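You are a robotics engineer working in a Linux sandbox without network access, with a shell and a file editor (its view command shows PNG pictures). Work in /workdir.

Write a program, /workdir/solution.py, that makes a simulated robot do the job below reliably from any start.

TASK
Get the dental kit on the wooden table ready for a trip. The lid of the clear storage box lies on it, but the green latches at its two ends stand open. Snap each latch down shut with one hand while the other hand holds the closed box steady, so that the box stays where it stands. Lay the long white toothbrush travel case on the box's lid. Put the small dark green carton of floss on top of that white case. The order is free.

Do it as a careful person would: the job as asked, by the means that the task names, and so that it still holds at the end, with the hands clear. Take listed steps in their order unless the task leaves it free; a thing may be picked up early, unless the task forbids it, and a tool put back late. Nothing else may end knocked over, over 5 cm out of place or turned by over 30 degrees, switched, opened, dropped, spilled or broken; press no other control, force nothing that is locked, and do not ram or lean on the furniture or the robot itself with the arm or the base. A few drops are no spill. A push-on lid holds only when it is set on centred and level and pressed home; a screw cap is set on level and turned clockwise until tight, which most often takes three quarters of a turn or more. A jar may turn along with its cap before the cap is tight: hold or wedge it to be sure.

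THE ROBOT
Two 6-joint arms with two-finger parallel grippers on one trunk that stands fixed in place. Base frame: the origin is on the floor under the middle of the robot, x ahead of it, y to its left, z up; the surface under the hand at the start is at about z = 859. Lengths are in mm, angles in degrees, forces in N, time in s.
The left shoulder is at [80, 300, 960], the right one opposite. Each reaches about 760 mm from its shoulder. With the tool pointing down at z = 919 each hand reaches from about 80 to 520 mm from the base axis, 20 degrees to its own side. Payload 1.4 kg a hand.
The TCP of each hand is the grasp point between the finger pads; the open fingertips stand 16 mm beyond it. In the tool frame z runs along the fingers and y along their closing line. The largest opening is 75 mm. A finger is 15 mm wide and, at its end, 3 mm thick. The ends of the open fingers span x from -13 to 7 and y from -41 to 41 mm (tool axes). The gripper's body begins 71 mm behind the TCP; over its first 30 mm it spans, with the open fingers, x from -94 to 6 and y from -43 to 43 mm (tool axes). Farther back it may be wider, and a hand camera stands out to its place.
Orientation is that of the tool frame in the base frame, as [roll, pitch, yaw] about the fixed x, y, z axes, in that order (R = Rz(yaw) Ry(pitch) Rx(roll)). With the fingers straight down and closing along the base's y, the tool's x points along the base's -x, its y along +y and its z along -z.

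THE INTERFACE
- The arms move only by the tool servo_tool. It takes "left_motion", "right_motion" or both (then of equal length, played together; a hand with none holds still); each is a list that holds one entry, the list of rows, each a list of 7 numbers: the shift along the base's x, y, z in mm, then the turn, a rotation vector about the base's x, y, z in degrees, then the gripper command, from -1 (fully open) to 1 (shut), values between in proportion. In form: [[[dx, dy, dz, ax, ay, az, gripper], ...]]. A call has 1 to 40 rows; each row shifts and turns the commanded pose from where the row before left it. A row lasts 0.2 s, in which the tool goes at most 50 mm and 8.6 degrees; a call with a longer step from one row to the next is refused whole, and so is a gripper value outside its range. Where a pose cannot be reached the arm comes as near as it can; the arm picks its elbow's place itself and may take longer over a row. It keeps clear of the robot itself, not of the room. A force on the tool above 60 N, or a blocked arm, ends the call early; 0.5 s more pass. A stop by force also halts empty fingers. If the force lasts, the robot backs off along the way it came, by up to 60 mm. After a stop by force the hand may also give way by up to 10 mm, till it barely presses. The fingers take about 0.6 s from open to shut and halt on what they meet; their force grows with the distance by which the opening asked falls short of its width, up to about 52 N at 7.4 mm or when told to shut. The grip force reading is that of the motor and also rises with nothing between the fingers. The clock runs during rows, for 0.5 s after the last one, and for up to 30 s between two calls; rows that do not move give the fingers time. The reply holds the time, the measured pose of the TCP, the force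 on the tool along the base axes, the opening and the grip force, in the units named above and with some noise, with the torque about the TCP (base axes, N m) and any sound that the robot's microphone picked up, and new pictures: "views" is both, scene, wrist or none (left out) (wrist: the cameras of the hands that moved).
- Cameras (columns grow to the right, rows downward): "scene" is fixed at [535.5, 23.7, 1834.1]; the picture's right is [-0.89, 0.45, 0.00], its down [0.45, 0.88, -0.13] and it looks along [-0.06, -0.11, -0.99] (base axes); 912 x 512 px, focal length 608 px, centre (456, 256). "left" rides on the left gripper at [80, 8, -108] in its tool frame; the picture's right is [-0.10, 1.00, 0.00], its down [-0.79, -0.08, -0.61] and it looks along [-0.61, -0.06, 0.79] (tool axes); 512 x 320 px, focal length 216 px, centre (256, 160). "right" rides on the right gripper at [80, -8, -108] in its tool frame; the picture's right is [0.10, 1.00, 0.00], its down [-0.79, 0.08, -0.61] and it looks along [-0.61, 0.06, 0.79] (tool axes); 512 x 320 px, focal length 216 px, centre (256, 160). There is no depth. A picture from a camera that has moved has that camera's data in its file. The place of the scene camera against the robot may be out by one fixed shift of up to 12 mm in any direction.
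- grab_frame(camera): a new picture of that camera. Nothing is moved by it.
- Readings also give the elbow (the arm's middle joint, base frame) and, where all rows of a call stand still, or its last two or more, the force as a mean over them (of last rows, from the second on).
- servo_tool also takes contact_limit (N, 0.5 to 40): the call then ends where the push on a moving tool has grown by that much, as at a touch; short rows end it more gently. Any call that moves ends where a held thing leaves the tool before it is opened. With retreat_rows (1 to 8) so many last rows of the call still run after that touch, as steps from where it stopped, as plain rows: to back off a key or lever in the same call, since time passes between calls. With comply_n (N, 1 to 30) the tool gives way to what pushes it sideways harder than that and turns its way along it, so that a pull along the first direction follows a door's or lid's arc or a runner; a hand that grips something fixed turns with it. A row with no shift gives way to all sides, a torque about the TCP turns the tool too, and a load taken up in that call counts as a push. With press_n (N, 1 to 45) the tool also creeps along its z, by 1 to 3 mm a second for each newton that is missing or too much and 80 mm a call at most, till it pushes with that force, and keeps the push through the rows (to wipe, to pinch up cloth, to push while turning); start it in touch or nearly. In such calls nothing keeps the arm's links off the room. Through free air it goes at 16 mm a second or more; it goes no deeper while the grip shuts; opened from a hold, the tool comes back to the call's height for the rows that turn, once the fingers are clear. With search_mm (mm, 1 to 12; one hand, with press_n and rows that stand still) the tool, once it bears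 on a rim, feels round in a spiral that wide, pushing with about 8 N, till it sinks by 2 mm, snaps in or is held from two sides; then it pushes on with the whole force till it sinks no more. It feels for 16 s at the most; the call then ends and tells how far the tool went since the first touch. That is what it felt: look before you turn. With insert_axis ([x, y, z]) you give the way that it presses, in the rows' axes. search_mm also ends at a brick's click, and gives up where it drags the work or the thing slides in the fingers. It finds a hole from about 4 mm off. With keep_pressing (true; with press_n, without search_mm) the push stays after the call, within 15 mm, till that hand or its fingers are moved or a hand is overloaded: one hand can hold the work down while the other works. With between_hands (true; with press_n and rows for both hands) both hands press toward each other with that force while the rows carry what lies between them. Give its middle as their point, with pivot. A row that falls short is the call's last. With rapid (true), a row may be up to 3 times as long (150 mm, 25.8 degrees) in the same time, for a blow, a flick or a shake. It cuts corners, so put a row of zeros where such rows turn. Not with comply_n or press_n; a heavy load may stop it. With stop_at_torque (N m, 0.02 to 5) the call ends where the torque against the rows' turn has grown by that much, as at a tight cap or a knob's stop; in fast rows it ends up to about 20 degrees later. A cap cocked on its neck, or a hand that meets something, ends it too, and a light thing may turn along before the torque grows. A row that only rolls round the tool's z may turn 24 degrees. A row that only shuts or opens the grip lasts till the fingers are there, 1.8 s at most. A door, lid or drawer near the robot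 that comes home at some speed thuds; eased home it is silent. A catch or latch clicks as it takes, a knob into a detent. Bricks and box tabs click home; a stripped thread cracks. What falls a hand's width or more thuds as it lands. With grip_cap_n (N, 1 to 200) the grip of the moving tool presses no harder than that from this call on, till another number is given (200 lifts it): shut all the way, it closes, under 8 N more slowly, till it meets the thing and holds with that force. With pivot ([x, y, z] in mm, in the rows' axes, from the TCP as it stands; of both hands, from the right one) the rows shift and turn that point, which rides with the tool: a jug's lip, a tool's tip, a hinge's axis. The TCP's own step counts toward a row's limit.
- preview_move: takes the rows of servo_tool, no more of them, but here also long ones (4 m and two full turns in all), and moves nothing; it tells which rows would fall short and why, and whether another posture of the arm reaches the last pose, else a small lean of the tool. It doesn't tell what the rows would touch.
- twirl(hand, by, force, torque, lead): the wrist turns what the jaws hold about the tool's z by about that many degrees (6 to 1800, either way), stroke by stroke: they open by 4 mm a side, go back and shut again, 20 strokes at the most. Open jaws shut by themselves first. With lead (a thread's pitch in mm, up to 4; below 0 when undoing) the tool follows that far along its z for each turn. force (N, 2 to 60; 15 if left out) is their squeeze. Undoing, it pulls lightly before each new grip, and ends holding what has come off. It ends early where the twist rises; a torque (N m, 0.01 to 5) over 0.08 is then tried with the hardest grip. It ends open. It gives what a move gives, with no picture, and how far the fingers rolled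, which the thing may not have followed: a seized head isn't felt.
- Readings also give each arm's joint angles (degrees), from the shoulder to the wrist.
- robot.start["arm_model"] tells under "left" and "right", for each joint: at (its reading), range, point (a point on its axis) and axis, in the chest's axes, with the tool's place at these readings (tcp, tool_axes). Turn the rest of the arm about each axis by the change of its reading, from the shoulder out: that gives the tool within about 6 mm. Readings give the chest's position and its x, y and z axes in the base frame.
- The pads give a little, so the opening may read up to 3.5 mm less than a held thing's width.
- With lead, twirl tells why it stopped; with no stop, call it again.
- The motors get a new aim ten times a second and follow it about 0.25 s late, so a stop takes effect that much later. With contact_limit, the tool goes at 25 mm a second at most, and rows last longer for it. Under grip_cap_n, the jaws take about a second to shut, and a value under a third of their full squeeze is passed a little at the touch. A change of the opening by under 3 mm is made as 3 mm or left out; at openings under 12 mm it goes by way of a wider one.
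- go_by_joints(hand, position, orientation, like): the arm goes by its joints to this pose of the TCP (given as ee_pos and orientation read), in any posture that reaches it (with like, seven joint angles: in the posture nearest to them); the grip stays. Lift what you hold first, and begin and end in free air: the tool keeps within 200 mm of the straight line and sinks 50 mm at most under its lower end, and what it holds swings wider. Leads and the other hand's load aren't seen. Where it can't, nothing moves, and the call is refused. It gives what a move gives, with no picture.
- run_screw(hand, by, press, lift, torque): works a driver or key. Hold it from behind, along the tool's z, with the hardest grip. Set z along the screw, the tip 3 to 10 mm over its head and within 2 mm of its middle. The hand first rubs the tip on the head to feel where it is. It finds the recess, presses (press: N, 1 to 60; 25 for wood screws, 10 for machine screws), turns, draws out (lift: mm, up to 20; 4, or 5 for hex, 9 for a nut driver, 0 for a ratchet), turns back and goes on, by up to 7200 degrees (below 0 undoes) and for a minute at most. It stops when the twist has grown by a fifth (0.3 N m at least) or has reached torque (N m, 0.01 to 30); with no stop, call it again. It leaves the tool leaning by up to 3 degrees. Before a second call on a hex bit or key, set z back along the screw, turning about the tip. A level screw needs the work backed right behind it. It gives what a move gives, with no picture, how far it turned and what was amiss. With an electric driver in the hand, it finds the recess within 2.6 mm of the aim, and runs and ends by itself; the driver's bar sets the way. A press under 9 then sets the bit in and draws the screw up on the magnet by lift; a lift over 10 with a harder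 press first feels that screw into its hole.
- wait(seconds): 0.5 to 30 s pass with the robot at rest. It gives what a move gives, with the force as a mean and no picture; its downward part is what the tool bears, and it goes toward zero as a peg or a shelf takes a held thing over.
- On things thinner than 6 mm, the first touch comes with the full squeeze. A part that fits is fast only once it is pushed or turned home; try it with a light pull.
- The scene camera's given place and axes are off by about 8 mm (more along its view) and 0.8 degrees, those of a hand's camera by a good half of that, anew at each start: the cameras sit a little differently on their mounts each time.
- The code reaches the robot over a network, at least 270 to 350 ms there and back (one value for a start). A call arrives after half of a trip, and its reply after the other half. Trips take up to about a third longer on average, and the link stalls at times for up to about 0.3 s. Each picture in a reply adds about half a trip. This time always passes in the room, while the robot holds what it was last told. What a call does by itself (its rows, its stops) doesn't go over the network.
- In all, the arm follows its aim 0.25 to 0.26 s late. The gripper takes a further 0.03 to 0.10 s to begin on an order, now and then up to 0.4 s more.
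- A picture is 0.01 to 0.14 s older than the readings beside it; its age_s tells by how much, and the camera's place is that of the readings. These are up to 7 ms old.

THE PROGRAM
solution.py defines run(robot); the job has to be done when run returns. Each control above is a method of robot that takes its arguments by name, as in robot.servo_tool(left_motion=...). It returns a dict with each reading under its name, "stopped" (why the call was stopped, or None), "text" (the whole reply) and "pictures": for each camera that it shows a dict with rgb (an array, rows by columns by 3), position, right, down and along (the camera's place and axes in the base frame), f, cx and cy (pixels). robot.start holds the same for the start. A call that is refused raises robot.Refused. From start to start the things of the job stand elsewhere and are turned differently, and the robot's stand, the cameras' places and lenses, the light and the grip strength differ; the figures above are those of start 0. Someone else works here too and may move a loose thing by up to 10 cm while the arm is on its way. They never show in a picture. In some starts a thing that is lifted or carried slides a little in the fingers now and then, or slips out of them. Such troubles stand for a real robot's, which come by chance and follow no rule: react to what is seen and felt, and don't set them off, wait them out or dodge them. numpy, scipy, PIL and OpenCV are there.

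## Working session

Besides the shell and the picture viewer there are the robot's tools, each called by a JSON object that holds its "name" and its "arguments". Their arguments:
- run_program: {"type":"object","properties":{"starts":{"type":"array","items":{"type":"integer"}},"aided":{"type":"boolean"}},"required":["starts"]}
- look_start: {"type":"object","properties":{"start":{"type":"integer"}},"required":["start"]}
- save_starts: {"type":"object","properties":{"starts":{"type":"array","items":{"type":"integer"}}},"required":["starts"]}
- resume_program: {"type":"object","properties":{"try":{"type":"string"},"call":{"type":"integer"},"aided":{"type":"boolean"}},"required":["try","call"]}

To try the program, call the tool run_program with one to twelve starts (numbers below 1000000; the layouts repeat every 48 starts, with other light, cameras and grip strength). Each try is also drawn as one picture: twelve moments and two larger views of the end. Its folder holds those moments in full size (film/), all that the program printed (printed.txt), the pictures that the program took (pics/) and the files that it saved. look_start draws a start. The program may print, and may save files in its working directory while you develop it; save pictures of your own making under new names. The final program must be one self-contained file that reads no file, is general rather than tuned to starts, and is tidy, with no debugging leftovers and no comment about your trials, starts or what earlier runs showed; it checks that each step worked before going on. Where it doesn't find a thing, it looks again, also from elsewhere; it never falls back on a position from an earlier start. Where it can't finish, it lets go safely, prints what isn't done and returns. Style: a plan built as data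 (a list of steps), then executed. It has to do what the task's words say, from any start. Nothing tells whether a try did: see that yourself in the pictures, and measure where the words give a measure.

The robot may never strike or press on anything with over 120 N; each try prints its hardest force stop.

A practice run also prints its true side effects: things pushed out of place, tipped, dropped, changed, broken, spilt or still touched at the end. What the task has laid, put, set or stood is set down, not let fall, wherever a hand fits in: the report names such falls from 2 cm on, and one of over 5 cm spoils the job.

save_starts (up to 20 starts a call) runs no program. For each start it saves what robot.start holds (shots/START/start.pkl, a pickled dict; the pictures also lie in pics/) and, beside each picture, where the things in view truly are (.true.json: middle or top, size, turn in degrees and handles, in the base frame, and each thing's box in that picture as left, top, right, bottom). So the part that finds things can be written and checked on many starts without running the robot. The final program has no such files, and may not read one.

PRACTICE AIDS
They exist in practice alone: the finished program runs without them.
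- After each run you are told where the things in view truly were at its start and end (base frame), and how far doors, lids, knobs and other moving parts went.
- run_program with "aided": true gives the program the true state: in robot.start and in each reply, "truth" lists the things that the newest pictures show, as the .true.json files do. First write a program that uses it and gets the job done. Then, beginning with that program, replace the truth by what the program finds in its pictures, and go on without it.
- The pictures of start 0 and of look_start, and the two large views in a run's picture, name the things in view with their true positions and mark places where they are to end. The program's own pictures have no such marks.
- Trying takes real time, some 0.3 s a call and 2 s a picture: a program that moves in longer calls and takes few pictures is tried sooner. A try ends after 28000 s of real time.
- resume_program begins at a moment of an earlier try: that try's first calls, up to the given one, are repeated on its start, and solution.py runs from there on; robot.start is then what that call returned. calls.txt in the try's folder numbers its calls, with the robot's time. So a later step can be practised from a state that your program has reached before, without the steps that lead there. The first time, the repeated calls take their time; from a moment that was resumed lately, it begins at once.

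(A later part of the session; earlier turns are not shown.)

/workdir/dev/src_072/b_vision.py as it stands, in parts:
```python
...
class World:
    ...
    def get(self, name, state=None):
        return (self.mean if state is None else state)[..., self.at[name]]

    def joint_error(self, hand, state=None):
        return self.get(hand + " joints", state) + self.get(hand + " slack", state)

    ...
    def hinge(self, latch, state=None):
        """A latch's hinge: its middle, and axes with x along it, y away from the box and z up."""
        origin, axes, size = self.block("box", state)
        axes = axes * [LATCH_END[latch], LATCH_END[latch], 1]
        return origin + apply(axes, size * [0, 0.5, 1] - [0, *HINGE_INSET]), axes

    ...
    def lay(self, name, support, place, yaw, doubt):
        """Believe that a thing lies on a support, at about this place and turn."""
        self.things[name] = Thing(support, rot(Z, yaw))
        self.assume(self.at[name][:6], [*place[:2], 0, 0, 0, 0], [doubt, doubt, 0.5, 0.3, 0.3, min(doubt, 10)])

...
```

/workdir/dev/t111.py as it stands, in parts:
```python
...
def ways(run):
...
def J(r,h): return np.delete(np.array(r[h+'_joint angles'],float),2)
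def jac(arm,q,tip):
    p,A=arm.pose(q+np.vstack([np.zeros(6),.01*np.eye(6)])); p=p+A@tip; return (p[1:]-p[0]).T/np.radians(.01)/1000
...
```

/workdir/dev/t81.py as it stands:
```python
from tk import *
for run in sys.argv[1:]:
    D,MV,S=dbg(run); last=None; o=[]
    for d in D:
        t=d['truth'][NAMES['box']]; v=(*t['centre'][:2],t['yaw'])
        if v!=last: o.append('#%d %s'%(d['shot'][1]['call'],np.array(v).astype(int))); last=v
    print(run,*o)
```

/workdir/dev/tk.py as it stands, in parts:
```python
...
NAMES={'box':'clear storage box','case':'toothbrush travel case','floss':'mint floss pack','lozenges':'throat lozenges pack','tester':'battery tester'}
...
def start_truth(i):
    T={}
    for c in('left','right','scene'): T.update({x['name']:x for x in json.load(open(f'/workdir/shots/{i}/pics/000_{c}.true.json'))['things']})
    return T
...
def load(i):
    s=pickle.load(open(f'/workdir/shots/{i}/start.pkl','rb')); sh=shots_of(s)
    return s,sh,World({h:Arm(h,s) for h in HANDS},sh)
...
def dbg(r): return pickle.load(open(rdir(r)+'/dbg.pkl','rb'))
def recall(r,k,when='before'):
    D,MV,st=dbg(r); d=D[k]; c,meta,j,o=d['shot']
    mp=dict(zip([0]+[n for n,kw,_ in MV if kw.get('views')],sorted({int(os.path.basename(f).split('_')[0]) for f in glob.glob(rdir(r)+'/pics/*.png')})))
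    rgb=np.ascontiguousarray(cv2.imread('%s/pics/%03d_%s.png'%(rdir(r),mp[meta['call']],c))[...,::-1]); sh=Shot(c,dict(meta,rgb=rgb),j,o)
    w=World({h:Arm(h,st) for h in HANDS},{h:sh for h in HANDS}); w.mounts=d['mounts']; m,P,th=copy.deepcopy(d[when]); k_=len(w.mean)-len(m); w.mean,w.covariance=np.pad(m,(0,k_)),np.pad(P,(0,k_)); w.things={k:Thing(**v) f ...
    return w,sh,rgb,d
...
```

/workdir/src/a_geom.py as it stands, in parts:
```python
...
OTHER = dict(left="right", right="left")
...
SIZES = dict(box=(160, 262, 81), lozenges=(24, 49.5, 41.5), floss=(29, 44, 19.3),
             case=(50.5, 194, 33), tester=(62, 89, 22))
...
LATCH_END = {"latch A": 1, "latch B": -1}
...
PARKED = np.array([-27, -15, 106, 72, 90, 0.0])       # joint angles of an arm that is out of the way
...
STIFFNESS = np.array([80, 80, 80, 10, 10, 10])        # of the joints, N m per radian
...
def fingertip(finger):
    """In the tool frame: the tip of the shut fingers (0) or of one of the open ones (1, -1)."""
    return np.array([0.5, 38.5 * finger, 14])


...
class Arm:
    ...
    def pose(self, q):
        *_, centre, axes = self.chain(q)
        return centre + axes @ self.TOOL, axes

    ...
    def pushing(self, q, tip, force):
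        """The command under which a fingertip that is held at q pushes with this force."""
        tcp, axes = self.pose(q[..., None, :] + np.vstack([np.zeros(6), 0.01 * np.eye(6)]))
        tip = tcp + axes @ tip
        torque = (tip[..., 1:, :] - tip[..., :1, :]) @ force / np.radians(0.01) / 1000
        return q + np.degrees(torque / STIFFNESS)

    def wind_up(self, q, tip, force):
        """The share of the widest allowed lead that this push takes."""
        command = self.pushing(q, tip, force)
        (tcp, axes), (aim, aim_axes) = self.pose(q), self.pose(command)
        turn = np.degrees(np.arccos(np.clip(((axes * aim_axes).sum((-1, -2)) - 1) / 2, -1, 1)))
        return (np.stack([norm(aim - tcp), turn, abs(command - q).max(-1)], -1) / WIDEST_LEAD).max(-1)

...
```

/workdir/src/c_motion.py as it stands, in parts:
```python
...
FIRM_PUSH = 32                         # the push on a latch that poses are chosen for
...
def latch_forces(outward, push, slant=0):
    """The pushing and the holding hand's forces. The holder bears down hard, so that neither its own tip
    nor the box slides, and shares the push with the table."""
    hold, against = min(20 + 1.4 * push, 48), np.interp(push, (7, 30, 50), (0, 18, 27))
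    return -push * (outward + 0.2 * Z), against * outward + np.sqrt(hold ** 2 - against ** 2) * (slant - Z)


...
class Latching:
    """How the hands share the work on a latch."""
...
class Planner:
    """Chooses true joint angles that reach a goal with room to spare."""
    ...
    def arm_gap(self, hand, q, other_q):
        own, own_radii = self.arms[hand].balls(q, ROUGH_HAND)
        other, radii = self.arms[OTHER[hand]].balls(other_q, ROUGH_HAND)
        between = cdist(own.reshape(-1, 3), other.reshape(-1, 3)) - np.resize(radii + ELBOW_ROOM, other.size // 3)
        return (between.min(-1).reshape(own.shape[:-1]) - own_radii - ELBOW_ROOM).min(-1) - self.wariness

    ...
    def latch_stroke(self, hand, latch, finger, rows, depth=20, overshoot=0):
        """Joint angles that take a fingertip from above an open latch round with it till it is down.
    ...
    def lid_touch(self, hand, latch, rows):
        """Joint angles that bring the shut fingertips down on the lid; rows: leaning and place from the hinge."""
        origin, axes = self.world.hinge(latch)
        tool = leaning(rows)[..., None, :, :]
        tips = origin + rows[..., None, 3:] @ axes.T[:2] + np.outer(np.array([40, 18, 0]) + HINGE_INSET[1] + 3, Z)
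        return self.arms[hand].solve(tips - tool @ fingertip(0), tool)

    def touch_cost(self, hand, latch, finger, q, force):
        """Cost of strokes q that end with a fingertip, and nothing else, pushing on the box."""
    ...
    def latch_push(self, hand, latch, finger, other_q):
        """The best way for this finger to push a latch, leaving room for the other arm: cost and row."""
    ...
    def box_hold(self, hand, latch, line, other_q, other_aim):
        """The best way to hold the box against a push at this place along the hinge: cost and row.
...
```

{"name": "run_program", "arguments": {"starts": [44,47,42,102,157,175,150,153], "aided": true}}

```text
start 44: the program ran to its end; ended at 410 s after 147 calls; force stops 0; side effects: kit box was pushed out of place; picture: runs/074_start44/film.png
truly, at the start (base frame, mm): clear storage box middle [486.0, -89.0, 891.0], turned 96.0 degrees; clear box front latch middle [627.0, -79.0, 938.0], turned to 90.0 degrees (shut 0.0, open 90.0); clear box back latch middle [346.0, -109.0, 938.0], turned to 90.0 degrees (shut 0.0, open 90.0); toothbrush travel case middle [535.0, -262.0, 873.0], turned -92.0 degrees; clear box lid middle [486.0, -89.0, 932.0], turned 96.0 degrees; mint floss pack middle [411.0, 115.0, 865.0], turned -20.0 degrees; toothbrush middle [477.0, -120.0, 899.0], turned 96.0 degrees; floss picks box middle [446.0, -93.0, 875.0], turned 96.0 degrees; throat lozenges pack middle [624.0, 155.0, 877.0], turned 175.0 degrees; whitening strips box middle [554.0, -67.0, 875.0], turned 96.0 degrees; cotton scarf middle [635.0, 465.0, 856.0], its own corners [[405.0, 741.0, 857.0], [367.0, 246.0, 858.0], [864.0, 194.0, 857.0], [902.0, 689.0, 857.0]], 100% lying open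; battery tester button middle [700.0, -306.0, 876.0], slid to -0.0 (shut 0.0, open 2.0); guest towel middle [542.0, -580.0, 857.0], its own corners [[300.0, -400.0, 857.0], [268.0, -690.0, 859.0], [767.0, -749.0, 857.0], [799.0, -459.0, 858.0]], 100% lying open; battery tester middle [718.0, -295.0, 867.0], turned -103.0 degrees; rechargeable battery middle [706.0, -141.0, 867.0], turned -91.0 degrees; rechargeable battery middle [709.0, -110.0, 867.0], turned -95.0 degrees
truly, at the end (base frame, mm): clear storage box middle [501.0, -144.0, 891.0], turned 26.0 degrees; clear box front latch middle [555.0, -265.0, 919.0], turned to -0.0 degrees (shut 0.0, open 90.0); clear box back latch middle [438.0, -26.0, 919.0], turned to -0.0 degrees (shut 0.0, open 90.0); toothbrush travel case middle [521.0, -315.0, 873.0], turned -98.0 degrees; clear box lid middle [501.0, -144.0, 932.0], turned 26.0 degrees; mint floss pack middle [411.0, 115.0, 865.0], turned -20.0 degrees; toothbrush middle [469.0, -147.0, 899.0], turned 25.0 degrees; whitening strips box middle [544.0, -202.0, 875.0], turned 25.0 degrees; floss picks box middle [484.0, -108.0, 875.0], turned 25.0 degrees; rechargeable battery middle [706.0, -141.0, 867.0], turned -91.0 degrees; rechargeable battery middle [709.0, -110.0, 867.0], turned -95.0 degrees; rechargeable battery middle [712.0, -79.0, 867.0], turned -99.0 degrees; throat lozenges pack middle [624.0, 155.0, 877.0], turned 175.0 degrees; battery dish middle [713.0, -64.0, 865.0], turned -95.0 degrees; rechargeable battery middle [715.0, -48.0, 867.0], turned -91.0 degrees; battery tester middle [718.0, -295.0, 867.0], turned -103.0 degrees
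truly, parts that move: clear box front latch turns from 0 (shut) to 90 (open) degrees: 90 at the start, -0 to 90 on the way, -0 at the end; clear box back latch turns from 0 (shut) to 90 (open) degrees: 90 at the start, -0 to 90 on the way, -0 at the end; battery tester button slides from 0 (shut) to 2 (open) mm: -0 at the start, -0 to -0 on the way, -0 at the end

start 47: the program ran to its end; ended at 203 s after 78 calls; force stops 0; side effects: none; picture: runs/074_start47/film.png
truly, at the start (base frame, mm): clear storage box middle [519.0, 65.0, 903.0], turned -104.0 degrees; clear box front latch middle [383.0, 104.0, 950.0], turned to 90.0 degrees (shut 0.0, open 90.0); clear box back latch middle [658.0, 36.0, 950.0], turned to 90.0 degrees (shut 0.0, open 90.0); toothbrush travel case middle [565.0, -188.0, 884.0], turned 161.0 degrees; clear box lid middle [519.0, 65.0, 944.0], turned -104.0 degrees; mint floss pack middle [462.0, 248.0, 877.0], turned -103.0 degrees; throat lozenges pack middle [539.0, 223.0, 889.0], turned 176.0 degrees; whitening strips box middle [447.0, 68.0, 887.0], turned -104.0 degrees; toothbrush middle [538.0, 91.0, 910.0], turned -104.0 degrees; floss picks box middle [558.0, 55.0, 887.0], turned -104.0 degrees; guest towel middle [586.0, -522.0, 868.0], its own corners [[342.0, -346.0, 869.0], [314.0, -636.0, 871.0], [813.0, -688.0, 869.0], [841.0, -397.0, 869.0]], 100% lying open; cotton scarf middle [665.0, 525.0, 868.0], its own corners [[431.0, 797.0, 869.0], [400.0, 302.0, 870.0], [897.0, 257.0, 869.0], [928.0, 752.0, 869.0]], 100% lying open
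truly, at the end (base frame, mm): clear storage box middle [535.0, 61.0, 903.0], turned -101.0 degrees; clear box front latch middle [405.0, 91.0, 931.0], turned to -0.0 degrees (shut 0.0, open 90.0); clear box back latch middle [675.0, 40.0, 950.0], turned to 90.0 degrees (shut 0.0, open 90.0); toothbrush travel case middle [565.0, -188.0, 884.0], turned 161.0 degrees; clear box lid middle [535.0, 61.0, 944.0], turned -101.0 degrees; mint floss pack middle [462.0, 248.0, 877.0], turned -103.0 degrees; whitening strips box middle [463.0, 60.0, 887.0], turned -101.0 degrees; toothbrush middle [552.0, 89.0, 910.0], turned -101.0 degrees; floss picks box middle [574.0, 54.0, 887.0], turned -101.0 degrees; rechargeable battery middle [752.0, 12.0, 879.0], turned -90.0 degrees; rechargeable battery middle [749.0, -19.0, 879.0], turned -98.0 degrees; rechargeable battery middle [754.0, 43.0, 879.0], turned -94.0 degrees; battery dish middle [750.0, -4.0, 877.0], turned -94.0 degrees; rechargeable battery middle [747.0, -50.0, 879.0], turned -94.0 degrees; rechargeable battery middle [756.0, 74.0, 879.0], turned -98.0 degrees; rechargeable battery middle [744.0, -81.0, 879.0], turned -90.0 degrees
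truly, parts that move: clear box front latch turns from 0 (shut) to 90 (open) degrees: 90 at the start, -0 to 90 on the way, -0 at the end; clear box back latch turns from 0 (shut) to 90 (open) degrees: 90 at the start, 19.3 to 90 on the way, 90 at the end; battery tester button slides from 0 (shut) to 2 (open) mm: -0 at the start, -0 to -0 on the way, -0 at the end

start 42: the program ran to its end; ended at 210 s after 75 calls; force stops 0; side effects: none; picture: runs/074_start42/film.png
truly, at the start (base frame, mm): clear storage box middle [619.0, 191.0, 892.0], turned -175.0 degrees; clear box front latch middle [611.0, 333.0, 939.0], turned to 90.0 degrees (shut 0.0, open 90.0); clear box back latch middle [638.0, 51.0, 939.0], turned to 90.0 degrees (shut 0.0, open 90.0); toothbrush travel case middle [649.0, -17.0, 873.0], turned 95.0 degrees; clear box lid middle [619.0, 191.0, 933.0], turned -175.0 degrees; mint floss pack middle [499.0, 264.0, 866.0], turned 84.0 degrees; whitening strips box middle [598.0, 259.0, 876.0], turned -175.0 degrees; throat lozenges pack middle [598.0, 358.0, 877.0], turned -175.0 degrees; floss picks box middle [623.0, 151.0, 876.0], turned -175.0 degrees; toothbrush middle [650.0, 182.0, 899.0], turned -175.0 degrees; guest towel middle [683.0, -376.0, 857.0], its own corners [[412.0, -244.0, 858.0], [434.0, -535.0, 860.0], [935.0, -501.0, 858.0], [913.0, -210.0, 858.0]], 100% lying open; rechargeable battery middle [749.0, 239.0, 868.0], turned -89.0 degrees; rechargeable battery middle [752.0, 209.0, 868.0], turned -85.0 degrees; rechargeable battery middle [755.0, 178.0, 868.0], turned -81.0 degrees; battery dish middle [757.0, 162.0, 866.0], turned -85.0 degrees; rechargeable battery middle [758.0, 147.0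, 868.0], turned -89.0 degrees
truly, at the end (base frame, mm): clear storage box middle [617.0, 202.0, 892.0], turned -180.0 degrees; clear box front latch middle [621.0, 335.0, 920.0], turned to -0.0 degrees (shut 0.0, open 90.0); clear box back latch middle [623.0, 69.0, 920.0], turned to -0.0 degrees (shut 0.0, open 90.0); toothbrush travel case middle [640.0, 4.0, 873.0], turned 98.0 degrees; clear box lid middle [617.0, 202.0, 933.0], turned -180.0 degrees; mint floss pack middle [499.0, 264.0, 866.0], turned 84.0 degrees; whitening strips box middle [601.0, 272.0, 876.0], turned -180.0 degrees; toothbrush middle [647.0, 190.0, 899.0], turned -180.0 degrees; floss picks box middle [617.0, 162.0, 876.0], turned -180.0 degrees; throat lozenges pack middle [598.0, 358.0, 877.0], turned -175.0 degrees; rechargeable battery middle [764.0, 85.0, 868.0], turned -81.0 degrees; rechargeable battery middle [761.0, 116.0, 868.0], turned -85.0 degrees; rechargeable battery middle [749.0, 239.0, 868.0], turned -89.0 degrees; rechargeable battery middle [752.0, 209.0, 868.0], turned -85.0 degrees; rechargeable battery middle [758.0, 147.0, 868.0], turned -89.0 degrees; rechargeable battery middle [755.0, 178.0, 868.0], turned -81.0 degrees
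truly, parts that move: clear box front latch turns from 0 (shut) to 90 (open) degrees: 90 at the start, -0 to 90 on the way, -0 at the end; clear box back latch turns from 0 (shut) to 90 (open) degrees: 90 at the start, -0 to 90 on the way, -0 at the end; battery tester button slides from 0 (shut) to 2 (open) mm: -0 at the start, -0 to -0 on the way, -0 at the end

start 102: the program ran to its end; ended at 223 s after 80 calls; force stops 0; side effects: none; picture: runs/074_start102/film.png
truly, at the start (base frame, mm): clear storage box middle [572.0, -86.0, 886.0], turned 139.0 degrees; clear box front latch middle [669.0, 17.0, 933.0], turned to 90.0 degrees (shut 0.0, open 90.0); clear box back latch middle [483.0, -197.0, 933.0], turned to 90.0 degrees (shut 0.0, open 90.0); toothbrush travel case middle [619.0, -279.0, 867.0], turned -86.0 degrees; clear box lid middle [572.0, -86.0, 927.0], turned 139.0 degrees; mint floss pack middle [497.0, 195.0, 860.0], turned 161.0 degrees; floss picks box middle [546.0, -117.0, 870.0], turned 139.0 degrees; toothbrush middle [587.0, -115.0, 893.0], turned 139.0 degrees; throat lozenges pack middle [640.0, 149.0, 871.0], turned -177.0 degrees; cotton scarf middle [665.0, 504.0, 851.0], its own corners [[398.0, 744.0, 852.0], [431.0, 248.0, 853.0], [930.0, 268.0, 852.0], [897.0, 764.0, 852.0]], 100% lying open; whitening strips box middle [607.0, -24.0, 870.0], turned 139.0 degrees; guest towel middle [723.0, -544.0, 851.0], its own corners [[458.0, -401.0, 852.0], [467.0, -692.0, 854.0], [969.0, -679.0, 852.0], [960.0, -388.0, 852.0]], 100% lying open; battery tester button middle [840.0, -250.0, 871.0], slid to -0.0 (shut 0.0, open 2.0)
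truly, at the end (base frame, mm): clear storage box middle [558.0, -98.0, 886.0], turned 143.0 degrees; clear box front latch middle [642.0, 5.0, 914.0], turned to -0.0 degrees (shut 0.0, open 90.0); clear box back latch middle [482.0, -207.0, 914.0], turned to -0.0 degrees (shut 0.0, open 90.0); toothbrush travel case middle [619.0, -279.0, 867.0], turned -86.0 degrees; clear box lid middle [558.0, -98.0, 927.0], turned 143.0 degrees; mint floss pack middle [497.0, 195.0, 860.0], turned 161.0 degrees; toothbrush middle [575.0, -125.0, 893.0], turned 143.0 degrees; whitening strips box middle [588.0, -33.0, 870.0], turned 143.0 degrees; floss picks box middle [534.0, -130.0, 870.0], turned 143.0 degrees; throat lozenges pack middle [636.0, 149.0, 871.0], turned 175.0 degrees; rechargeable battery middle [821.0, -55.0, 862.0], turned -87.0 degrees; rechargeable battery middle [819.0, -24.0, 862.0], turned -91.0 degrees; rechargeable battery middle [822.0, -86.0, 862.0], turned -83.0 degrees; battery dish middle [818.0, -9.0, 860.0], turned -87.0 degrees; rechargeable battery middle [818.0, 7.0, 862.0], turned -83.0 degrees; rechargeable battery middle [816.0, 38.0, 862.0], turned -87.0 degrees
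truly, parts that move: clear box front latch turns from 0 (shut) to 90 (open) degrees: 90 at the start, -0 to 90 on the way, -0 at the end; clear box back latch turns from 0 (shut) to 90 (open) degrees: 90 at the start, -0 to 90 on the way, -0 at the end; battery tester button slides from 0 (shut) to 2 (open) mm: -0 at the start, -0 to -0 on the way, -0 at the end

start 157: the program ran to its end; ended at 242 s after 84 calls; force stops 0; side effects: none; picture: runs/074_start157/film.png
truly, at the start (base frame, mm): clear storage box middle [501.0, -56.0, 902.0], turned 100.0 degrees; clear box front latch middle [642.0, -37.0, 949.0], turned to 90.0 degrees (shut 0.0, open 90.0); clear box back latch middle [362.0, -85.0, 949.0], turned to 90.0 degrees (shut 0.0, open 90.0); toothbrush travel case middle [535.0, -270.0, 883.0], turned -103.0 degrees; clear box lid middle [501.0, -56.0, 942.0], turned 100.0 degrees; mint floss pack middle [535.0, 159.0, 876.0], turned 104.0 degrees; throat lozenges pack middle [564.0, 209.0, 887.0], turned 174.0 degrees; toothbrush middle [494.0, -88.0, 909.0], turned 100.0 degrees; floss picks box middle [462.0, -63.0, 886.0], turned 100.0 degrees; guest towel middle [565.0, -534.0, 867.0], its own corners [[327.0, -350.0, 867.0], [289.0, -639.0, 870.0], [786.0, -708.0, 867.0], [825.0, -419.0, 868.0]], 100% lying open; cotton scarf middle [681.0, 509.0, 867.0], its own corners [[456.0, 789.0, 867.0], [408.0, 295.0, 869.0], [904.0, 233.0, 867.0], [952.0, 727.0, 868.0]], 100% lying open; whitening strips box middle [568.0, -30.0, 886.0], turned 100.0 degrees; battery tester button middle [729.0, -264.0, 887.0], slid to -0.0 (shut 0.0, open 2.0); rechargeable battery middle [756.0, 55.0, 877.0], turned -100.0 degrees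; battery tester middle [747.0, -253.0, 878.0], turned -104.0 degrees
truly, at the end (base frame, mm): clear storage box middle [486.0, -58.0, 902.0], turned 94.0 degrees; clear box front latch middle [619.0, -52.0, 930.0], turned to -0.0 degrees (shut 0.0, open 90.0); clear box back latch middle [354.0, -73.0, 930.0], turned to -0.0 degrees (shut 0.0, open 90.0); toothbrush travel case middle [535.0, -270.0, 883.0], turned -103.0 degrees; clear box lid middle [486.0, -58.0, 942.0], turned 94.0 degrees; mint floss pack middle [535.0, 159.0, 876.0], turned 104.0 degrees; toothbrush middle [482.0, -89.0, 909.0], turned 95.0 degrees; floss picks box middle [451.0, -62.0, 886.0], turned 95.0 degrees; whitening strips box middle [560.0, -37.0, 886.0], turned 95.0 degrees; rechargeable battery middle [739.0, -99.0, 877.0], turned -92.0 degrees; rechargeable battery middle [742.0, -68.0, 877.0], turned -96.0 degrees; rechargeable battery middle [746.0, -38.0, 877.0], turned -100.0 degrees; throat lozenges pack middle [564.0, 209.0, 887.0], turned 174.0 degrees; battery dish middle [747.0, -23.0, 876.0], turned -96.0 degrees; rechargeable battery middle [749.0, -7.0, 877.0], turned -92.0 degrees; rechargeable battery middle [753.0, 24.0, 877.0], turned -96.0 degrees
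truly, parts that move: clear box front latch turns from 0 (shut) to 90 (open) degrees: 90 at the start, -0 to 90 on the way, -0 at the end; clear box back latch turns from 0 (shut) to 90 (open) degrees: 90 at the start, -0 to 90 on the way, -0 at the end; battery tester button slides from 0 (shut) to 2 (open) mm: -0 at the start, -0 to -0 on the way, -0 at the end

start 175: the program ran to its end; ended at 246 s after 86 calls; force stops 0; side effects: none; picture: runs/074_start175/film.png
truly, at the start (base frame, mm): clear storage box middle [496.0, 56.0, 900.0], turned -150.0 degrees; clear box front latch middle [428.0, 180.0, 947.0], turned to 90.0 degrees (shut 0.0, open 90.0); clear box back latch middle [572.0, -64.0, 947.0], turned to 90.0 degrees (shut 0.0, open 90.0); toothbrush travel case middle [466.0, -208.0, 882.0], turned -104.0 degrees; clear box lid middle [496.0, 56.0, 941.0], turned -150.0 degrees; mint floss pack middle [426.0, 284.0, 874.0], turned 91.0 degrees; throat lozenges pack middle [480.0, 281.0, 884.0], turned -176.0 degrees; whitening strips box middle [447.0, 109.0, 884.0], turned -150.0 degrees; guest towel middle [636.0, -448.0, 865.0], its own corners [[369.0, -310.0, 866.0], [384.0, -601.0, 868.0], [885.0, -580.0, 866.0], [871.0, -288.0, 866.0]], 100% lying open; toothbrush middle [528.0, 61.0, 907.0], turned -150.0 degrees; floss picks box middle [516.0, 21.0, 884.0], turned -150.0 degrees; battery tester button middle [749.0, -153.0, 885.0], slid to -0.0 (shut 0.0, open 2.0); cotton scarf middle [561.0, 598.0, 865.0], its own corners [[290.0, 834.0, 866.0], [332.0, 339.0, 867.0], [830.0, 367.0, 866.0], [789.0, 862.0, 866.0]], 100% lying open; battery tester middle [765.0, -139.0, 876.0], turned -94.0 degrees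; rechargeable battery middle [718.0, 165.0, 876.0], turned -90.0 degrees; rechargeable battery middle [720.0, 135.0, 876.0], turned -86.0 degrees
truly, at the end (base frame, mm): clear storage box middle [496.0, 64.0, 900.0], turned -152.0 degrees; clear box front latch middle [438.0, 184.0, 928.0], turned to -0.0 degrees (shut 0.0, open 90.0); clear box back latch middle [563.0, -51.0, 928.0], turned to -0.0 degrees (shut 0.0, open 90.0); toothbrush travel case middle [466.0, -208.0, 882.0], turned -104.0 degrees; clear box lid middle [496.0, 64.0, 941.0], turned -152.0 degrees; toothbrush middle [530.0, 65.0, 907.0], turned -152.0 degrees; whitening strips box middle [452.0, 116.0, 884.0], turned -152.0 degrees; floss picks box middle [517.0, 26.0, 884.0], turned -152.0 degrees; battery tester button middle [749.0, -153.0, 885.0], slid to -0.0 (shut 0.0, open 2.0); rechargeable battery middle [728.0, 11.0, 876.0], turned -82.0 degrees; throat lozenges pack middle [480.0, 281.0, 884.0], turned -176.0 degrees; battery tester middle [765.0, -139.0, 876.0], turned -94.0 degrees; rechargeable battery middle [726.0, 42.0, 876.0], turned -86.0 degrees; rechargeable battery middle [724.0, 73.0, 876.0], turned -90.0 degrees; battery dish middle [723.0, 88.0, 874.0], turned -86.0 degrees; rechargeable battery middle [722.0, 104.0, 876.0], turned -82.0 degrees
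truly, parts that move: clear box front latch turns from 0 (shut) to 90 (open) degrees: 90 at the start, -0 to 90 on the way, -0 at the end; clear box back latch turns from 0 (shut) to 90 (open) degrees: 90 at the start, -0 to 90 on the way, -0 at the end; battery tester button slides from 0 (shut) to 2 (open) mm: -0 at the start, -0 to -0 on the way, -0 at the end

start 150: the program ran to its end; ended at 227 s after 80 calls; force stops 0; side effects: none; picture: runs/074_start150/film.png
truly, at the start (base frame, mm): clear storage box middle [572.0, -86.0, 886.0], turned 139.0 degrees; clear box front latch middle [669.0, 17.0, 933.0], turned to 90.0 degrees (shut 0.0, open 90.0); clear box back latch middle [483.0, -197.0, 933.0], turned to 90.0 degrees (shut 0.0, open 90.0); toothbrush travel case middle [619.0, -279.0, 867.0], turned -86.0 degrees; clear box lid middle [572.0, -86.0, 927.0], turned 139.0 degrees; mint floss pack middle [497.0, 195.0, 860.0], turned 161.0 degrees; floss picks box middle [546.0, -117.0, 870.0], turned 139.0 degrees; toothbrush middle [587.0, -115.0, 893.0], turned 139.0 degrees; throat lozenges pack middle [640.0, 149.0, 871.0], turned -177.0 degrees; cotton scarf middle [665.0, 504.0, 851.0], its own corners [[398.0, 744.0, 852.0], [431.0, 248.0, 853.0], [930.0, 268.0, 852.0], [897.0, 764.0, 852.0]], 100% lying open; whitening strips box middle [607.0, -24.0, 870.0], turned 139.0 degrees; guest towel middle [723.0, -544.0, 851.0], its own corners [[458.0, -401.0, 852.0], [467.0, -692.0, 854.0], [969.0, -679.0, 852.0], [960.0, -388.0, 852.0]], 100% lying open; battery tester button middle [840.0, -250.0, 871.0], slid to -0.0 (shut 0.0, open 2.0)
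truly, at the end (base frame, mm): clear storage box middle [564.0, -96.0, 886.0], turned 142.0 degrees; clear box front latch middle [650.0, 5.0, 914.0], turned to -0.0 degrees (shut 0.0, open 90.0); clear box back latch middle [485.0, -204.0, 914.0], turned to -0.0 degrees (shut 0.0, open 90.0); toothbrush travel case middle [619.0, -279.0, 867.0], turned -86.0 degrees; clear box lid middle [564.0, -96.0, 927.0], turned 142.0 degrees; mint floss pack middle [497.0, 195.0, 860.0], turned 161.0 degrees; toothbrush middle [580.0, -124.0, 893.0], turned 142.0 degrees; whitening strips box middle [596.0, -32.0, 870.0], turned 142.0 degrees; floss picks box middle [539.0, -127.0, 870.0], turned 142.0 degrees; throat lozenges pack middle [632.0, 154.0, 871.0], turned -178.0 degrees; rechargeable battery middle [819.0, -24.0, 862.0], turned -91.0 degrees; rechargeable battery middle [821.0, -55.0, 862.0], turned -87.0 degrees; rechargeable battery middle [818.0, 7.0, 862.0], turned -83.0 degrees; battery dish middle [818.0, -9.0, 860.0], turned -87.0 degrees; rechargeable battery middle [822.0, -86.0, 862.0], turned -83.0 degrees; rechargeable battery middle [816.0, 38.0, 862.0], turned -87.0 degrees
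truly, parts that move: clear box front latch turns from 0 (shut) to 90 (open) degrees: 90 at the start, -0 to 90 on the way, -0 at the end; clear box back latch turns from 0 (shut) to 90 (open) degrees: 90 at the start, -0 to 90 on the way, -0 at the end; battery tester button slides from 0 (shut) to 2 (open) mm: -0 at the start, -0 to -0 on the way, -0 at the end

start 153: the program ran to its end; ended at 272 s after 99 calls; force stops 0; side effects: kit box was pushed out of place; picture: runs/074_start153/film.png
truly, at the start (base frame, mm): clear storage box middle [516.0, 36.0, 892.0], turned -123.0 degrees; clear box front latch middle [400.0, 117.0, 939.0], turned to 90.0 degrees (shut 0.0, open 90.0); clear box back latch middle [638.0, -36.0, 939.0], turned to 90.0 degrees (shut 0.0, open 90.0); toothbrush travel case middle [494.0, -182.0, 873.0], turned 72.0 degrees; clear box lid middle [516.0, 36.0, 932.0], turned -123.0 degrees; mint floss pack middle [579.0, 294.0, 866.0], turned 3.0 degrees; throat lozenges pack middle [564.0, 248.0, 877.0], turned 179.0 degrees; whitening strips box middle [449.0, 61.0, 876.0], turned -123.0 degrees; guest towel middle [593.0, -449.0, 857.0], its own corners [[340.0, -286.0, 857.0], [327.0, -577.0, 860.0], [829.0, -603.0, 857.0], [842.0, -311.0, 858.0]], 100% lying open; toothbrush middle [542.0, 55.0, 899.0], turned -123.0 degrees; floss picks box middle [549.0, 14.0, 876.0], turned -123.0 degrees; battery tester button middle [733.0, -165.0, 877.0], slid to -0.0 (shut 0.0, open 2.0); rechargeable battery middle [732.0, 155.0, 867.0], turned -95.0 degrees; cotton scarf middle [617.0, 600.0, 857.0], its own corners [[369.0, 860.0, 857.0], [364.0, 363.0, 859.0], [863.0, 345.0, 857.0], [868.0, 842.0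, 858.0]], 100% lying open; rechargeable battery middle [731.0, 124.0, 867.0], turned -91.0 degrees; battery tester middle [750.0, -153.0, 868.0], turned -99.0 degrees
truly, at the end (base frame, mm): clear storage box middle [496.0, 22.0, 892.0], turned 161.0 degrees; clear box front latch middle [544.0, 146.0, 920.0], turned to -0.0 degrees (shut 0.0, open 90.0); clear box back latch middle [456.0, -105.0, 920.0], turned to -0.0 degrees (shut 0.0, open 90.0); toothbrush travel case middle [494.0, -182.0, 873.0], turned 72.0 degrees; clear box lid middle [496.0, 22.0, 932.0], turned 161.0 degrees; mint floss pack middle [579.0, 294.0, 866.0], turned 3.0 degrees; toothbrush middle [487.0, 10.0, 899.0], turned 144.0 degrees; whitening strips box middle [506.0, 97.0, 876.0], turned 158.0 degrees; floss picks box middle [467.0, -16.0, 876.0], turned 161.0 degrees; throat lozenges pack middle [564.0, 248.0, 877.0], turned 179.0 degrees; rechargeable battery middle [730.0, 62.0, 867.0], turned -95.0 degrees; rechargeable battery middle [729.0, 31.0, 867.0], turned -91.0 degrees; rechargeable battery middle [730.0, 93.0, 867.0], turned -87.0 degrees; battery dish middle [730.0, 77.0, 866.0], turned -91.0 degrees; rechargeable battery middle [728.0, 0.0, 867.0], turned -87.0 degrees; rechargeable battery middle [731.0, 124.0, 867.0], turned -91.0 degrees
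truly, parts that move: clear box front latch turns from 0 (shut) to 90 (open) degrees: 90 at the start, -0 to 90 on the way, -0 at the end; clear box back latch turns from 0 (shut) to 90 (open) degrees: 90 at the start, -0 to 90 on the way, -0 at the end; battery tester button slides from 0 (shut) to 2 (open) mm: -0 at the start, -0 to -0 on the way, -0 at the end
```

```bash
cd /workdir/runs; for d in 074_*; do echo "== $d"; cat $d/exp.txt; done
```

```text
== 074_start102
A table 5:-1/0.4 7:-0/0.3 9:-0/-0.5 11:1/-0.9 13:-1/-0.9 15:2/-1.8 17:-1/-6.9
A pad 8:-0/-0.3 11:0/-0.1 14:-0/-0.0 17:-0/-0.1 20:2/15.6
T a move ended early (stopped in row 7 (le
== 074_start150
A table 5:0/-0.5 7:0/-0.2 9:-0/-0.6 11:-0/-2.3 13:-1/-5.3
A pad 8:-0/-0.0 11:0/-0.5 14:-0/-0.1 17:0/-0.5 20:-1/0.3 23:1/-0.5 26:0/3.8
T a move ended early (stopped in row 7 (le
== 074_start153
A table 5:-0/0.1 7:0/-0.0 9:0/-0.2 11:-0/-1.3 13:1/-2.5 15:2/-4.5
A pad 8:-0/-0.2 11:-0/0.1 14:0/-0.1 17:-0/0.0 20:0/-0.1 23:-1/0.7 26:-55/75.1
B table 5:-0/-0.3 7:-0/-0.6 9:-1/-5.4
B pad 8:0/-0.3 11:-0/-0.3 14:0/-0.3 17:-0/0.3 20:-0/-0.3 23:0/-0.3 26:-0/0.0
== 074_start157
A table 5:0/-0.1 7:-0/-0.2 9:0/-0.5 11:0/-0.3 13:0/-3.5 15:1/-9.5
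A pad 8:0/0.1 11:-1/-0.2 14:-0/-0.3 17:1/0.1 20:-2/-0.8 23:-7/17.9
B table 5:-1/-0.1 7:1/-0.1 9:0/-3.7 11:-0/-7.5
B pad 8:-1/-0.4 11:1/0.5 14:-1/-0.7 17:0/0.0 20:1/0.2
== 074_start175
A table 5:0/-0.4 7:0/-0.3 9:1/-3.2 11:2/-8.0
A pad 8:0/0.5 11:0/-0.8 14:-0/-0.6 17:0/0.1 20:0/-0.3 23:-0/0.0 26:-0/-0.3
B table 5:0/-0.2 7:0/-0.2 9:-0/-1.1 11:2/-9.2
B pad 8:-0/0.1 11:0/-0.4 14:0/0.7 17:0/-0.4 20:-0/-0.6 23:0/-0.2 26:-2/22.2
== 074_start42
T a move ended early (stopped in row 9 (ri
B table 5:-0/-0.0 7:-0/-0.0 9:-1/-0.9 11:0/0.0 13:-0/-1.2 15:0/-0.0 17:-0/-1.1 19:-2/-14.7
B pad 8:0/-0.0 11:-0/-0.3 14:-0/0.0 17:1/15.4
== 074_start44
A table 5:0/0.0 7:-0/0.0 9:0/0.0 11:-0/-0.8 13:-0/-3.8 15:-0/-7.6
A pad 8:-0/-0.5 11:0/0.7 14:-1/-0.5 17:0/-0.2 20:-1/0.2 23:-0/-0.1 26:-0/0.8
B table 5:0/-0.4 7:-0/0.0 9:0/0.0 11:0/-1.5 13:1/-3.1 15:2/-6.0
B pad 8:-0/0.1 11:0/-0.4 14:0/0.2 17:1/0.7 20:0/-1.2 23:-0/0.1 26:0/0.3
== 074_start47
A table 5:1/-0.1 7:-2/0.1 9:0/-0.3 11:0/-0.3 13:0/-0.3 15:0/-1.1 17:-1/-11.1
A pad 8:2/-0.2 11:-2/0.2 14:1/-0.4 17:-1/1.4 20:-0/7.5
```

```bash
cd /workdir; for s in 47 44; do echo "=== $s"; sed -n '/plan latch B/,$p' runs/074_start$s/log.txt | grep -E 'plan|push|TROUBLE|^   #|Error' | sed -E 's/ +/ /g; s/\[ /[/g; s/\.[0-9]?//g; s/ \]/]/g; s/ +/ /g; s/; the commanded pose is now the measured one//g' | cut -c1-210 | head -24; done; cat runs/074_start47/printed.txt; grep -h -E '^   #.*stopped' runs/074_start{102,150,42}/log.txt | cut -c1-100; cd dev; python3 t81.py 074:44
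```

```text
=== 47
 plan latch B right left -1 [77 -23 22 19] [-8 -22 60 17 -182]
 #73 None ['heard: click']
=== 44
 plan latch B left right 0 [-23 -31 -165 3] [32 -0 -39 -4 -90]
 push #70 [8 3 -27] [-2 5 -1] [-8 -92 3] [0 0 25]
 push #71 [12 -5 -27] [-2 2 -1] [-8 -99 2] [1 3 23]
TROUBLE the hold on the box slips #71
 plan latch B left right 0 [-23 -27 -161 4] [33 -0 -36 -13 -90]
 push #96 [4 9 -25] [-2 6 1] [-16 -88 2] [0 0 25]
 push #97 [4 8 -25] [2 8 1] [-16 -88 2] [1 1 25]
 push #98 [4 6 -26] [0 5 0] [-16 -89 2] [1 -3 26]
 push #99 [61 -32 -36] [8 -1 -4] [-28 -63 -0] [-2 3 28]
TROUBLE the hold on the box slips #99
 plan latch B left right 0 [-37 -15 72 0] [9 -11 -38 -1 -160]
 push #124 [-0 8 -26] [-1 6 0] [-6 -161 -5] [-3 0 28]
 push #125 [-0 7 -27] [-1 7 0] [-5 -161 -5] [-2 1 28]
 push #126 [-0 6 -27] [-1 4 0] [-5 -161 -6] [-4 0 27]
 #127 None ['heard: click']
 push #127 [0 2 -29] [-1 4 -2] [-4 -162 -6] [1 -3 30]
 push #128 [0 2 -30] [-1 6 0] [-4 -161 -6] [0 -3 28]
 push #129 [0 1 -30] [0 4 0] [-4 -162 -5] [0 -1 28]
 push #130 [0 1 -29] [2 2 0] [-4 -162 -5] [-2 -3 27]
 push #131 [0 1 -30] [-2 6 -1] [-4 -162 -5] [-4 0 27]
 push #132 [1 0 -30] [-2 5 -1] [-4 -163 -5] [-3 -2 27]
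 push #133 [3 -3 -29] [2 -1 -1] [-3 -167 -6] [-2 -2 28]
 push #134 [2 -8 -29] [1 -1 -2] [-1 -173 -6] [0 -4 27]
 push #135 [0 -9 -28] [-1 4 1] [-1 -174 -5] [-1 -2 28]
   #74 stopped in row 7 (left hand): the arm was blocked (hand on something outside); the commanded 
   #74 stopped in row 7 (left hand): the arm was blocked (hand on something outside); the commanded 
   #33 stopped in row 9 (right hand): the arm was blocked (hand on something outside); the commanded
074:44 #0 [486 -89  96] #58 [480 -88  96] #81 [492 -85  93] #109 [ 489 -134   26]
```

```bash
cd /workdir/dev; sed -n '/plan latch B/,$p' ../runs/074_start47/log.txt | grep -E ' go |^   #' | sed -E 's/ +/ /g' | cut -c1-80; cat > t113.py <<'E'
from t111 import *
def jac6(arm,q):
    p,A=arm.pose(q+np.vstack([np.zeros(6),.01*np.eye(6)]))
    return np.vstack([(p[1:]-p[0]).T/1000,Rotation.from_matrix(A[1:]@A[0].T).as_rotvec().T])/np.radians(.01)
CAP={'102A':15,'150A':11,'153A':13,'153B':8,'157A':12,'157B':8,'175A':8,'175B':9,'42B':17,'44A':12,'44B':6,'47A':15}
for s in (102,150,153,157,175,42,44,47):
    run='074:%d'%s; D,MV,S=dbg(run); R={n:r for n,kw,r in MV}; seen=set()
    for way,k,calls in ways(run):
        key='%d%s'%(s,way.latch[-1])
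        if key in seen or key not in CAP: continue
        seen.add(key)
        w,sh,rgb,d=recall(run,k,'after'); o,A=w.hinge(way.latch); h=way.holder; arm=w.arms[h]; tip=fingertip(0)
        q0=J(R[calls[0]-1],h); r=R[calls[0]]; q=J(r,h); F=np.array([0,.78,-31.2])@A.T; F=F/max(1,arm.wind_up(q0,tip,F)/.65); cmd=arm.pushing(q0,tip,F)
        tm=np.radians(cmd-q)*STIFFNESS; tr=-jac6(arm,q).T@np.r_[r[h+'_force'],r[h+'_torque']]
        Jt=A.T@jac(arm,q+w.joint_error(h),tip); wt=1/np.array([.5,1.2,.8,.15,.15,.08])
        Fr=np.linalg.lstsq(Jt.T*wt[:,None],tr*wt,rcond=None)[0]; Fm=np.linalg.lstsq(Jt.T*wt[:,None],tm*wt,rcond=None)[0]
        print(key,CAP[key],'N',round(-F[2]),'tm',tm,'tr',tr,'Fm',Fm,'Fr',Fr)
E
python3 t113.py | sed -E 's/ +/ /g'
```

```text
 go right #59 err [3.2 0.2 1.6] F [-1.3 -1.3 -0.2]
 go left #61 err [-0.2 0.3 -1.5] F [0.4 0.5 1.7]
 go right #66 err [ 1.2 1.8 -0.7] F [ 3.4 1.2 -0.6]
 go right #67 err [0.8 0.7 9.1] F [0.1 0.2 1.1]
 go right #69 err [ 2.2 -0.9 -10.3] F [ 0.9 -0.7 0.6]
 go right #70 err [ 1.1 -0.7 -1.1] F [-2.6 -1. -1.8]
 go right #71 err [ 0.5 0.3 -5.8] F [-4.1 -0.9 0.7]
 go right #72 err [-1. 1. -9.] F [ 5. 2.2 -2.1]
 #73 None ['heard: click']
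 go right #73 err [ 1.7 -1.3 -5.8] F [ 4.2 1.7 -2.4]
 go right #76 err [0.3 0. 3.5] F [13. 2.9 -1.6]
 go right #77 err [ 0.4 -0.1 -5.1] F [ 6.6 1.3 -0.9]
 go left #78 err [ 0.7 -0.2 -2.8] F [-5.9 2.4 -1.8]
102A 15 N 29 tm [-0.1 12.6 9.6 2.9 1. -0.5] tr [ 0.1 12.2 9. 2.7 0.9 -0.4] Fm [ -0.6 -1.6 -26.4] Fr [ -0.8 -1. -25.4]
150A 11 N 28 tm [-0. 12.4 9.5 3. 1. -0.5] tr [ 0.1 12.7 10. 3.4 1. -0.6] Fm [ -0.6 -1.5 -26.1] Fr [ -1.7 -2.9 -26.5]
153A 13 N 29 tm [ 0.2 13.8 8.3 1.6 3.2 -0.5] tr [-0.1 13.2 7.5 1. 3.1 -0.3] Fm [ -2.1 1.1 -27.4] Fr [ 0.4 -0.3 -26.1]
153B 8 N 31 tm [ 0.1 13.9 9.6 1.5 1.7 -0.3] tr [ 0.1 13.9 8. 0.8 1.7 -0.1] Fm [ 0.9 0.4 -29.8] Fr [ -2.2 0.5 -29.1]
157A 12 N 29 tm [-0. 11.8 9.3 2.9 -1.9 0.4] tr [ 0.5 11. 8.5 2.3 -2. 0.2] Fm [ 0.2 -0.8 -26.8] Fr [ -1.6 0.6 -25.5]
157B 8 N 25 tm [-0.2 9.8 6.1 0.4 3.3 -0.5] tr [-0.1 9.1 6. 0.2 3.1 -0.3] Fm [ -0.9 1. -24.1] Fr [ -0.1 -0. -23.1]
175A 8 N 30 tm [-0.3 14. 10. 2. 2.1 -0.4] tr [-0.1 13.8 8.7 2. 2.1 -0.3] Fm [ -0.2 -0.2 -28. ] Fr [ -0.2 -0.2 -26.7]
175B 9 N 31 tm [-0.1 13.3 7.2 0.6 1.8 -0.4] tr [-0. 12.7 7.5 0.5 1.8 -0.4] Fm [ 0.1 -0.8 -28.6] Fr [ -0.1 -0.6 -28.7]
42B 17 N 29 tm [ 0. 13.1 9.3 1.5 3.2 -0.1] tr [ 0.7 13.8 8.7 2. 3. 0. ] Fm [ -0.1 0.2 -27.6] Fr [ 1.5 1. -27.3]
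44A 12 N 31 tm [-0.2 11.7 9.6 2.5 -1.6 0.3] tr [-0.3 11.8 9.7 2.7 -1.5 0.4] Fm [ 0.2 0.4 -28.7] Fr [ 0.7 -0. -28.6]
44B 6 N 26 tm [-0.1 10.2 6. 0.1 3.2 -0.5] tr [-0.2 10. 6.2 0. 3.1 -0.4] Fm [ -0.5 0.1 -25.5] Fr [ -0.3 -0.4 -24.8]
47A 15 N 26 tm [-0.1 11. 6.3 0.5 3.3 -0.5] tr [-0.1 10.3 6.5 0.6 3. -0.5] Fm [ 0.6 1.3 -24.6] Fr [ 0.4 1.6 -23.1]
```

{"name": "save_starts", "arguments": {"starts": [36,37,38,39,40,41,42,43,44,45,46,47]}}

```text
shots/36: start.pkl, pics/000_scene.true.json, pics/000_right.true.json, pics/000_left.true.json
shots/37: start.pkl, pics/000_scene.true.json, pics/000_right.true.json, pics/000_left.true.json
shots/38: start.pkl, pics/000_scene.true.json, pics/000_right.true.json, pics/000_left.true.json
shots/39: start.pkl, pics/000_scene.true.json, pics/000_right.true.json, pics/000_left.true.json
shots/40: start.pkl, pics/000_scene.true.json, pics/000_right.true.json, pics/000_left.true.json
shots/41: start.pkl, pics/000_scene.true.json, pics/000_right.true.json, pics/000_left.true.json
shots/42: start.pkl, pics/000_scene.true.json, pics/000_right.true.json, pics/000_left.true.json
shots/43: start.pkl, pics/000_scene.true.json, pics/000_right.true.json, pics/000_left.true.json
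shots/44: start.pkl, pics/000_scene.true.json, pics/000_right.true.json, pics/000_left.true.json
shots/45: start.pkl, pics/000_scene.true.json, pics/000_right.true.json, pics/000_left.true.json
shots/46: start.pkl, pics/000_scene.true.json, pics/000_right.true.json, pics/000_left.true.json
shots/47: start.pkl, pics/000_scene.true.json, pics/000_right.true.json, pics/000_left.true.json
```

```bash
cd /workdir/dev; cat > t114.py <<'E'
import os; os.environ['OMP_NUM_THREADS']=os.environ['OPENBLAS_NUM_THREADS']='1'
from tk import *
def true_world(i):
    s,sh,w=load(i); T=start_truth(i); w.mean[w.at['table']]=T[NAMES['box']]['foot_top_z'][0]
    for n in SIZES:
        t=T.get(NAMES[n])
        if t: w.lay(n,'table',t['centre'],t['yaw']+(90 if t['size'][0]>t['size'][1] else 0),1)
    return w
def info(P,way):
    w=P.world; out=w.hinge(way.latch)[1][:,1]; push,hold=latch_forces(out,FIRM_PUSH)
    q=P.lid_touch(way.holder,way.latch,way.hold); s=P.latch_stroke(way.pusher,way.latch,way.finger,way.push); H,A=w.arms[way.holder],w.arms[way.pusher]
    return np.array([H.wind_up(q[-1],fingertip(0),hold),A.wind_up(s[-1],fingertip(way.finger),push),-way.hold[4],abs(way.hold[3]-way.push[3]),P.arm_gap(way.holder,q[::2],s[[0,2,-1]]).min(),
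        P.arm_gap(way.holder,H.pushing(q[-1],fingertip(0),hold),A.pushing(s[-1],fingertip(way.finger),push)),P.touch_cost(way.pusher,way.latch,way.finger,s[None],push)[0]])
if __name__=='__main__':
  np.set_printoptions(precision=2)
  for i in (44,47,42,13):
    w=true_world(i); P=Planner(w); latch=min(LATCH_END,key=lambda l:w.hinge(l)[0][0])
    force=latch_forces(w.hinge(latch)[1][:,1],FIRM_PUSH)[0]
    for pusher,holder in OTHER.items():
        c0,r0=P.box_hold(holder,latch,0,PARKED,PARKED); un=P.lid_touch(holder,latch,r0)[-1]
        for f in (0,1,-1):
            c,push=P.latch_push(pusher,latch,f,un); st=P.latch_stroke(pusher,latch,f,push); aim=w.arms[pusher].pushing(st[-1],fingertip(f),force)
            hc,hold=P.box_hold(holder,latch,push[3],st[[0,2,-1]],aim)
            if c<150: print(i,pusher[0],f,round(c),round(hc),round(c0),push.astype(int),hold.astype(int),info(P,Latching(latch,pusher,holder,f,push,hold))[[0,1,4,5]].round(2))
E
python3 t114.py | sed -E 's/ +/ /g'; python3 - <<'E'
from t111 import *
D,MV,S=dbg('074:47'); k=max(i for i,d in enumerate(D) if d['shot'][1]['call']<67); w,*_=recall('074:47',k,'after'); o,A=w.hinge('latch B')
for n,kw,r in MV:
    if 66<=n<=73: p,T=w.arms['right'].pose(J(r,'right')+w.joint_error('right')); print(n,((p+T@fingertip(-1)-o)@A).round(),end=' ')
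E
```

```text
44 l 0 3 15 15 [ -22 -30 -167 3] [ 31 1 -33 -2 -90] [ 0.94 0.75 46.5 18.67]
44 l 1 8 15 15 [ -13 -29 -164 1] [ 31 1 -35 0 -90] [ 0.95 0.74 48.05 30.32]
44 l -1 10 18 15 [ -2 -45 49 3] [ 30 0 -29 -11 -90] [ 0.93 0.77 50.85 13.75]
44 r 0 2 29 29 [ 0 -31 159 0] [-40 7 41 24 -95] [ 1.05 0.74 70.14 29.08]
44 r 1 8 29 29 [ 13 -34 -77 0] [-41 8 41 28 -96] [ 1.04 0.74 129.18 71.8 ]
44 r -1 7 29 29 [ 0 -27 131 0] [-41 7 41 24 -98] [ 1.06 0.73 95.54 26.49]
47 l 0 4 31 32 [ -5 -39 -152 0] [ 41 3 -47 -27 -90] [ 1.07 0.74 91.93 27.93]
47 l 1 8 32 32 [ -7 -34 -143 0] [ 44 3 -49 -32 -110] [ 1.07 0.73 133.35 59.1 ]
47 l -1 9 32 32 [-18 -35 82 0] [ 41 2 -46 -25 -90] [ 1.07 0.73 122.92 86.61]
47 r 0 4 27 26 [ 22 -36 163 -3] [-38 -3 50 2 -99] [ 1.1 0.75 48.38 15.32]
47 r 1 11 33 26 [ 1 -50 -53 -3] [-36 -3 45 12 -90] [ 1.08 0.78 53.63 6.62]
47 r -1 8 26 26 [ 13 -33 160 -3] [-37 -2 49 -3 -92] [ 1.09 0.76 48.71 28.64]
42 l 0 2 69 69 [-24 -20 122 0] [ 36 -19 -77 -49 -220] [ 1.34 0.74 194.62 125.16]
42 l 1 8 68 69 [-21 -26 122 -2] [ 36 -19 -77 -49 -220] [ 1.34 0.73 212. 147.19]
42 l -1 7 69 69 [-21 -19 87 0] [ 36 -19 -77 -49 -220] [ 1.34 0.73 158.21 121.85]
13 l 0 3 24 23 [ -19 -30 -159 3] [ 35 0 -42 -8 -90] [ 1.04 0.76 50.54 15.73]
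13 l 1 7 24 23 [ -9 -29 -159 1] [ 37 -1 -49 -9 -107] [ 1.07 0.75 52.69 18.01]
13 l -1 10 31 23 [ 1 -44 52 1] [ 43 -5 -61 -19 -159] [ 1.14 0.78 56.89 17.34]
13 r 0 3 27 31 [ 2 -34 158 1] [-40 5 43 23 -93] [ 1.04 0.74 79.62 24.87]
13 r 1 8 27 31 [ 16 -34 -76 0] [-41 5 44 22 -94] [ 1.04 0.73 125.45 70.29]
13 r -1 7 28 31 [ 3 -30 137 0] [-41 6 43 27 -93] [ 1.02 0.73 100.42 27. ]
66 [24.  5. 27.] 67 [21. 15.  4.] 68 [ 23.  12. -28.] 69 [20. 13. -7.] 70 [24. 14. -7.] 71 [19. 12. -8.] 72 [ 22.  12. -15.] 73 [ 20.  13. -13.] 
```

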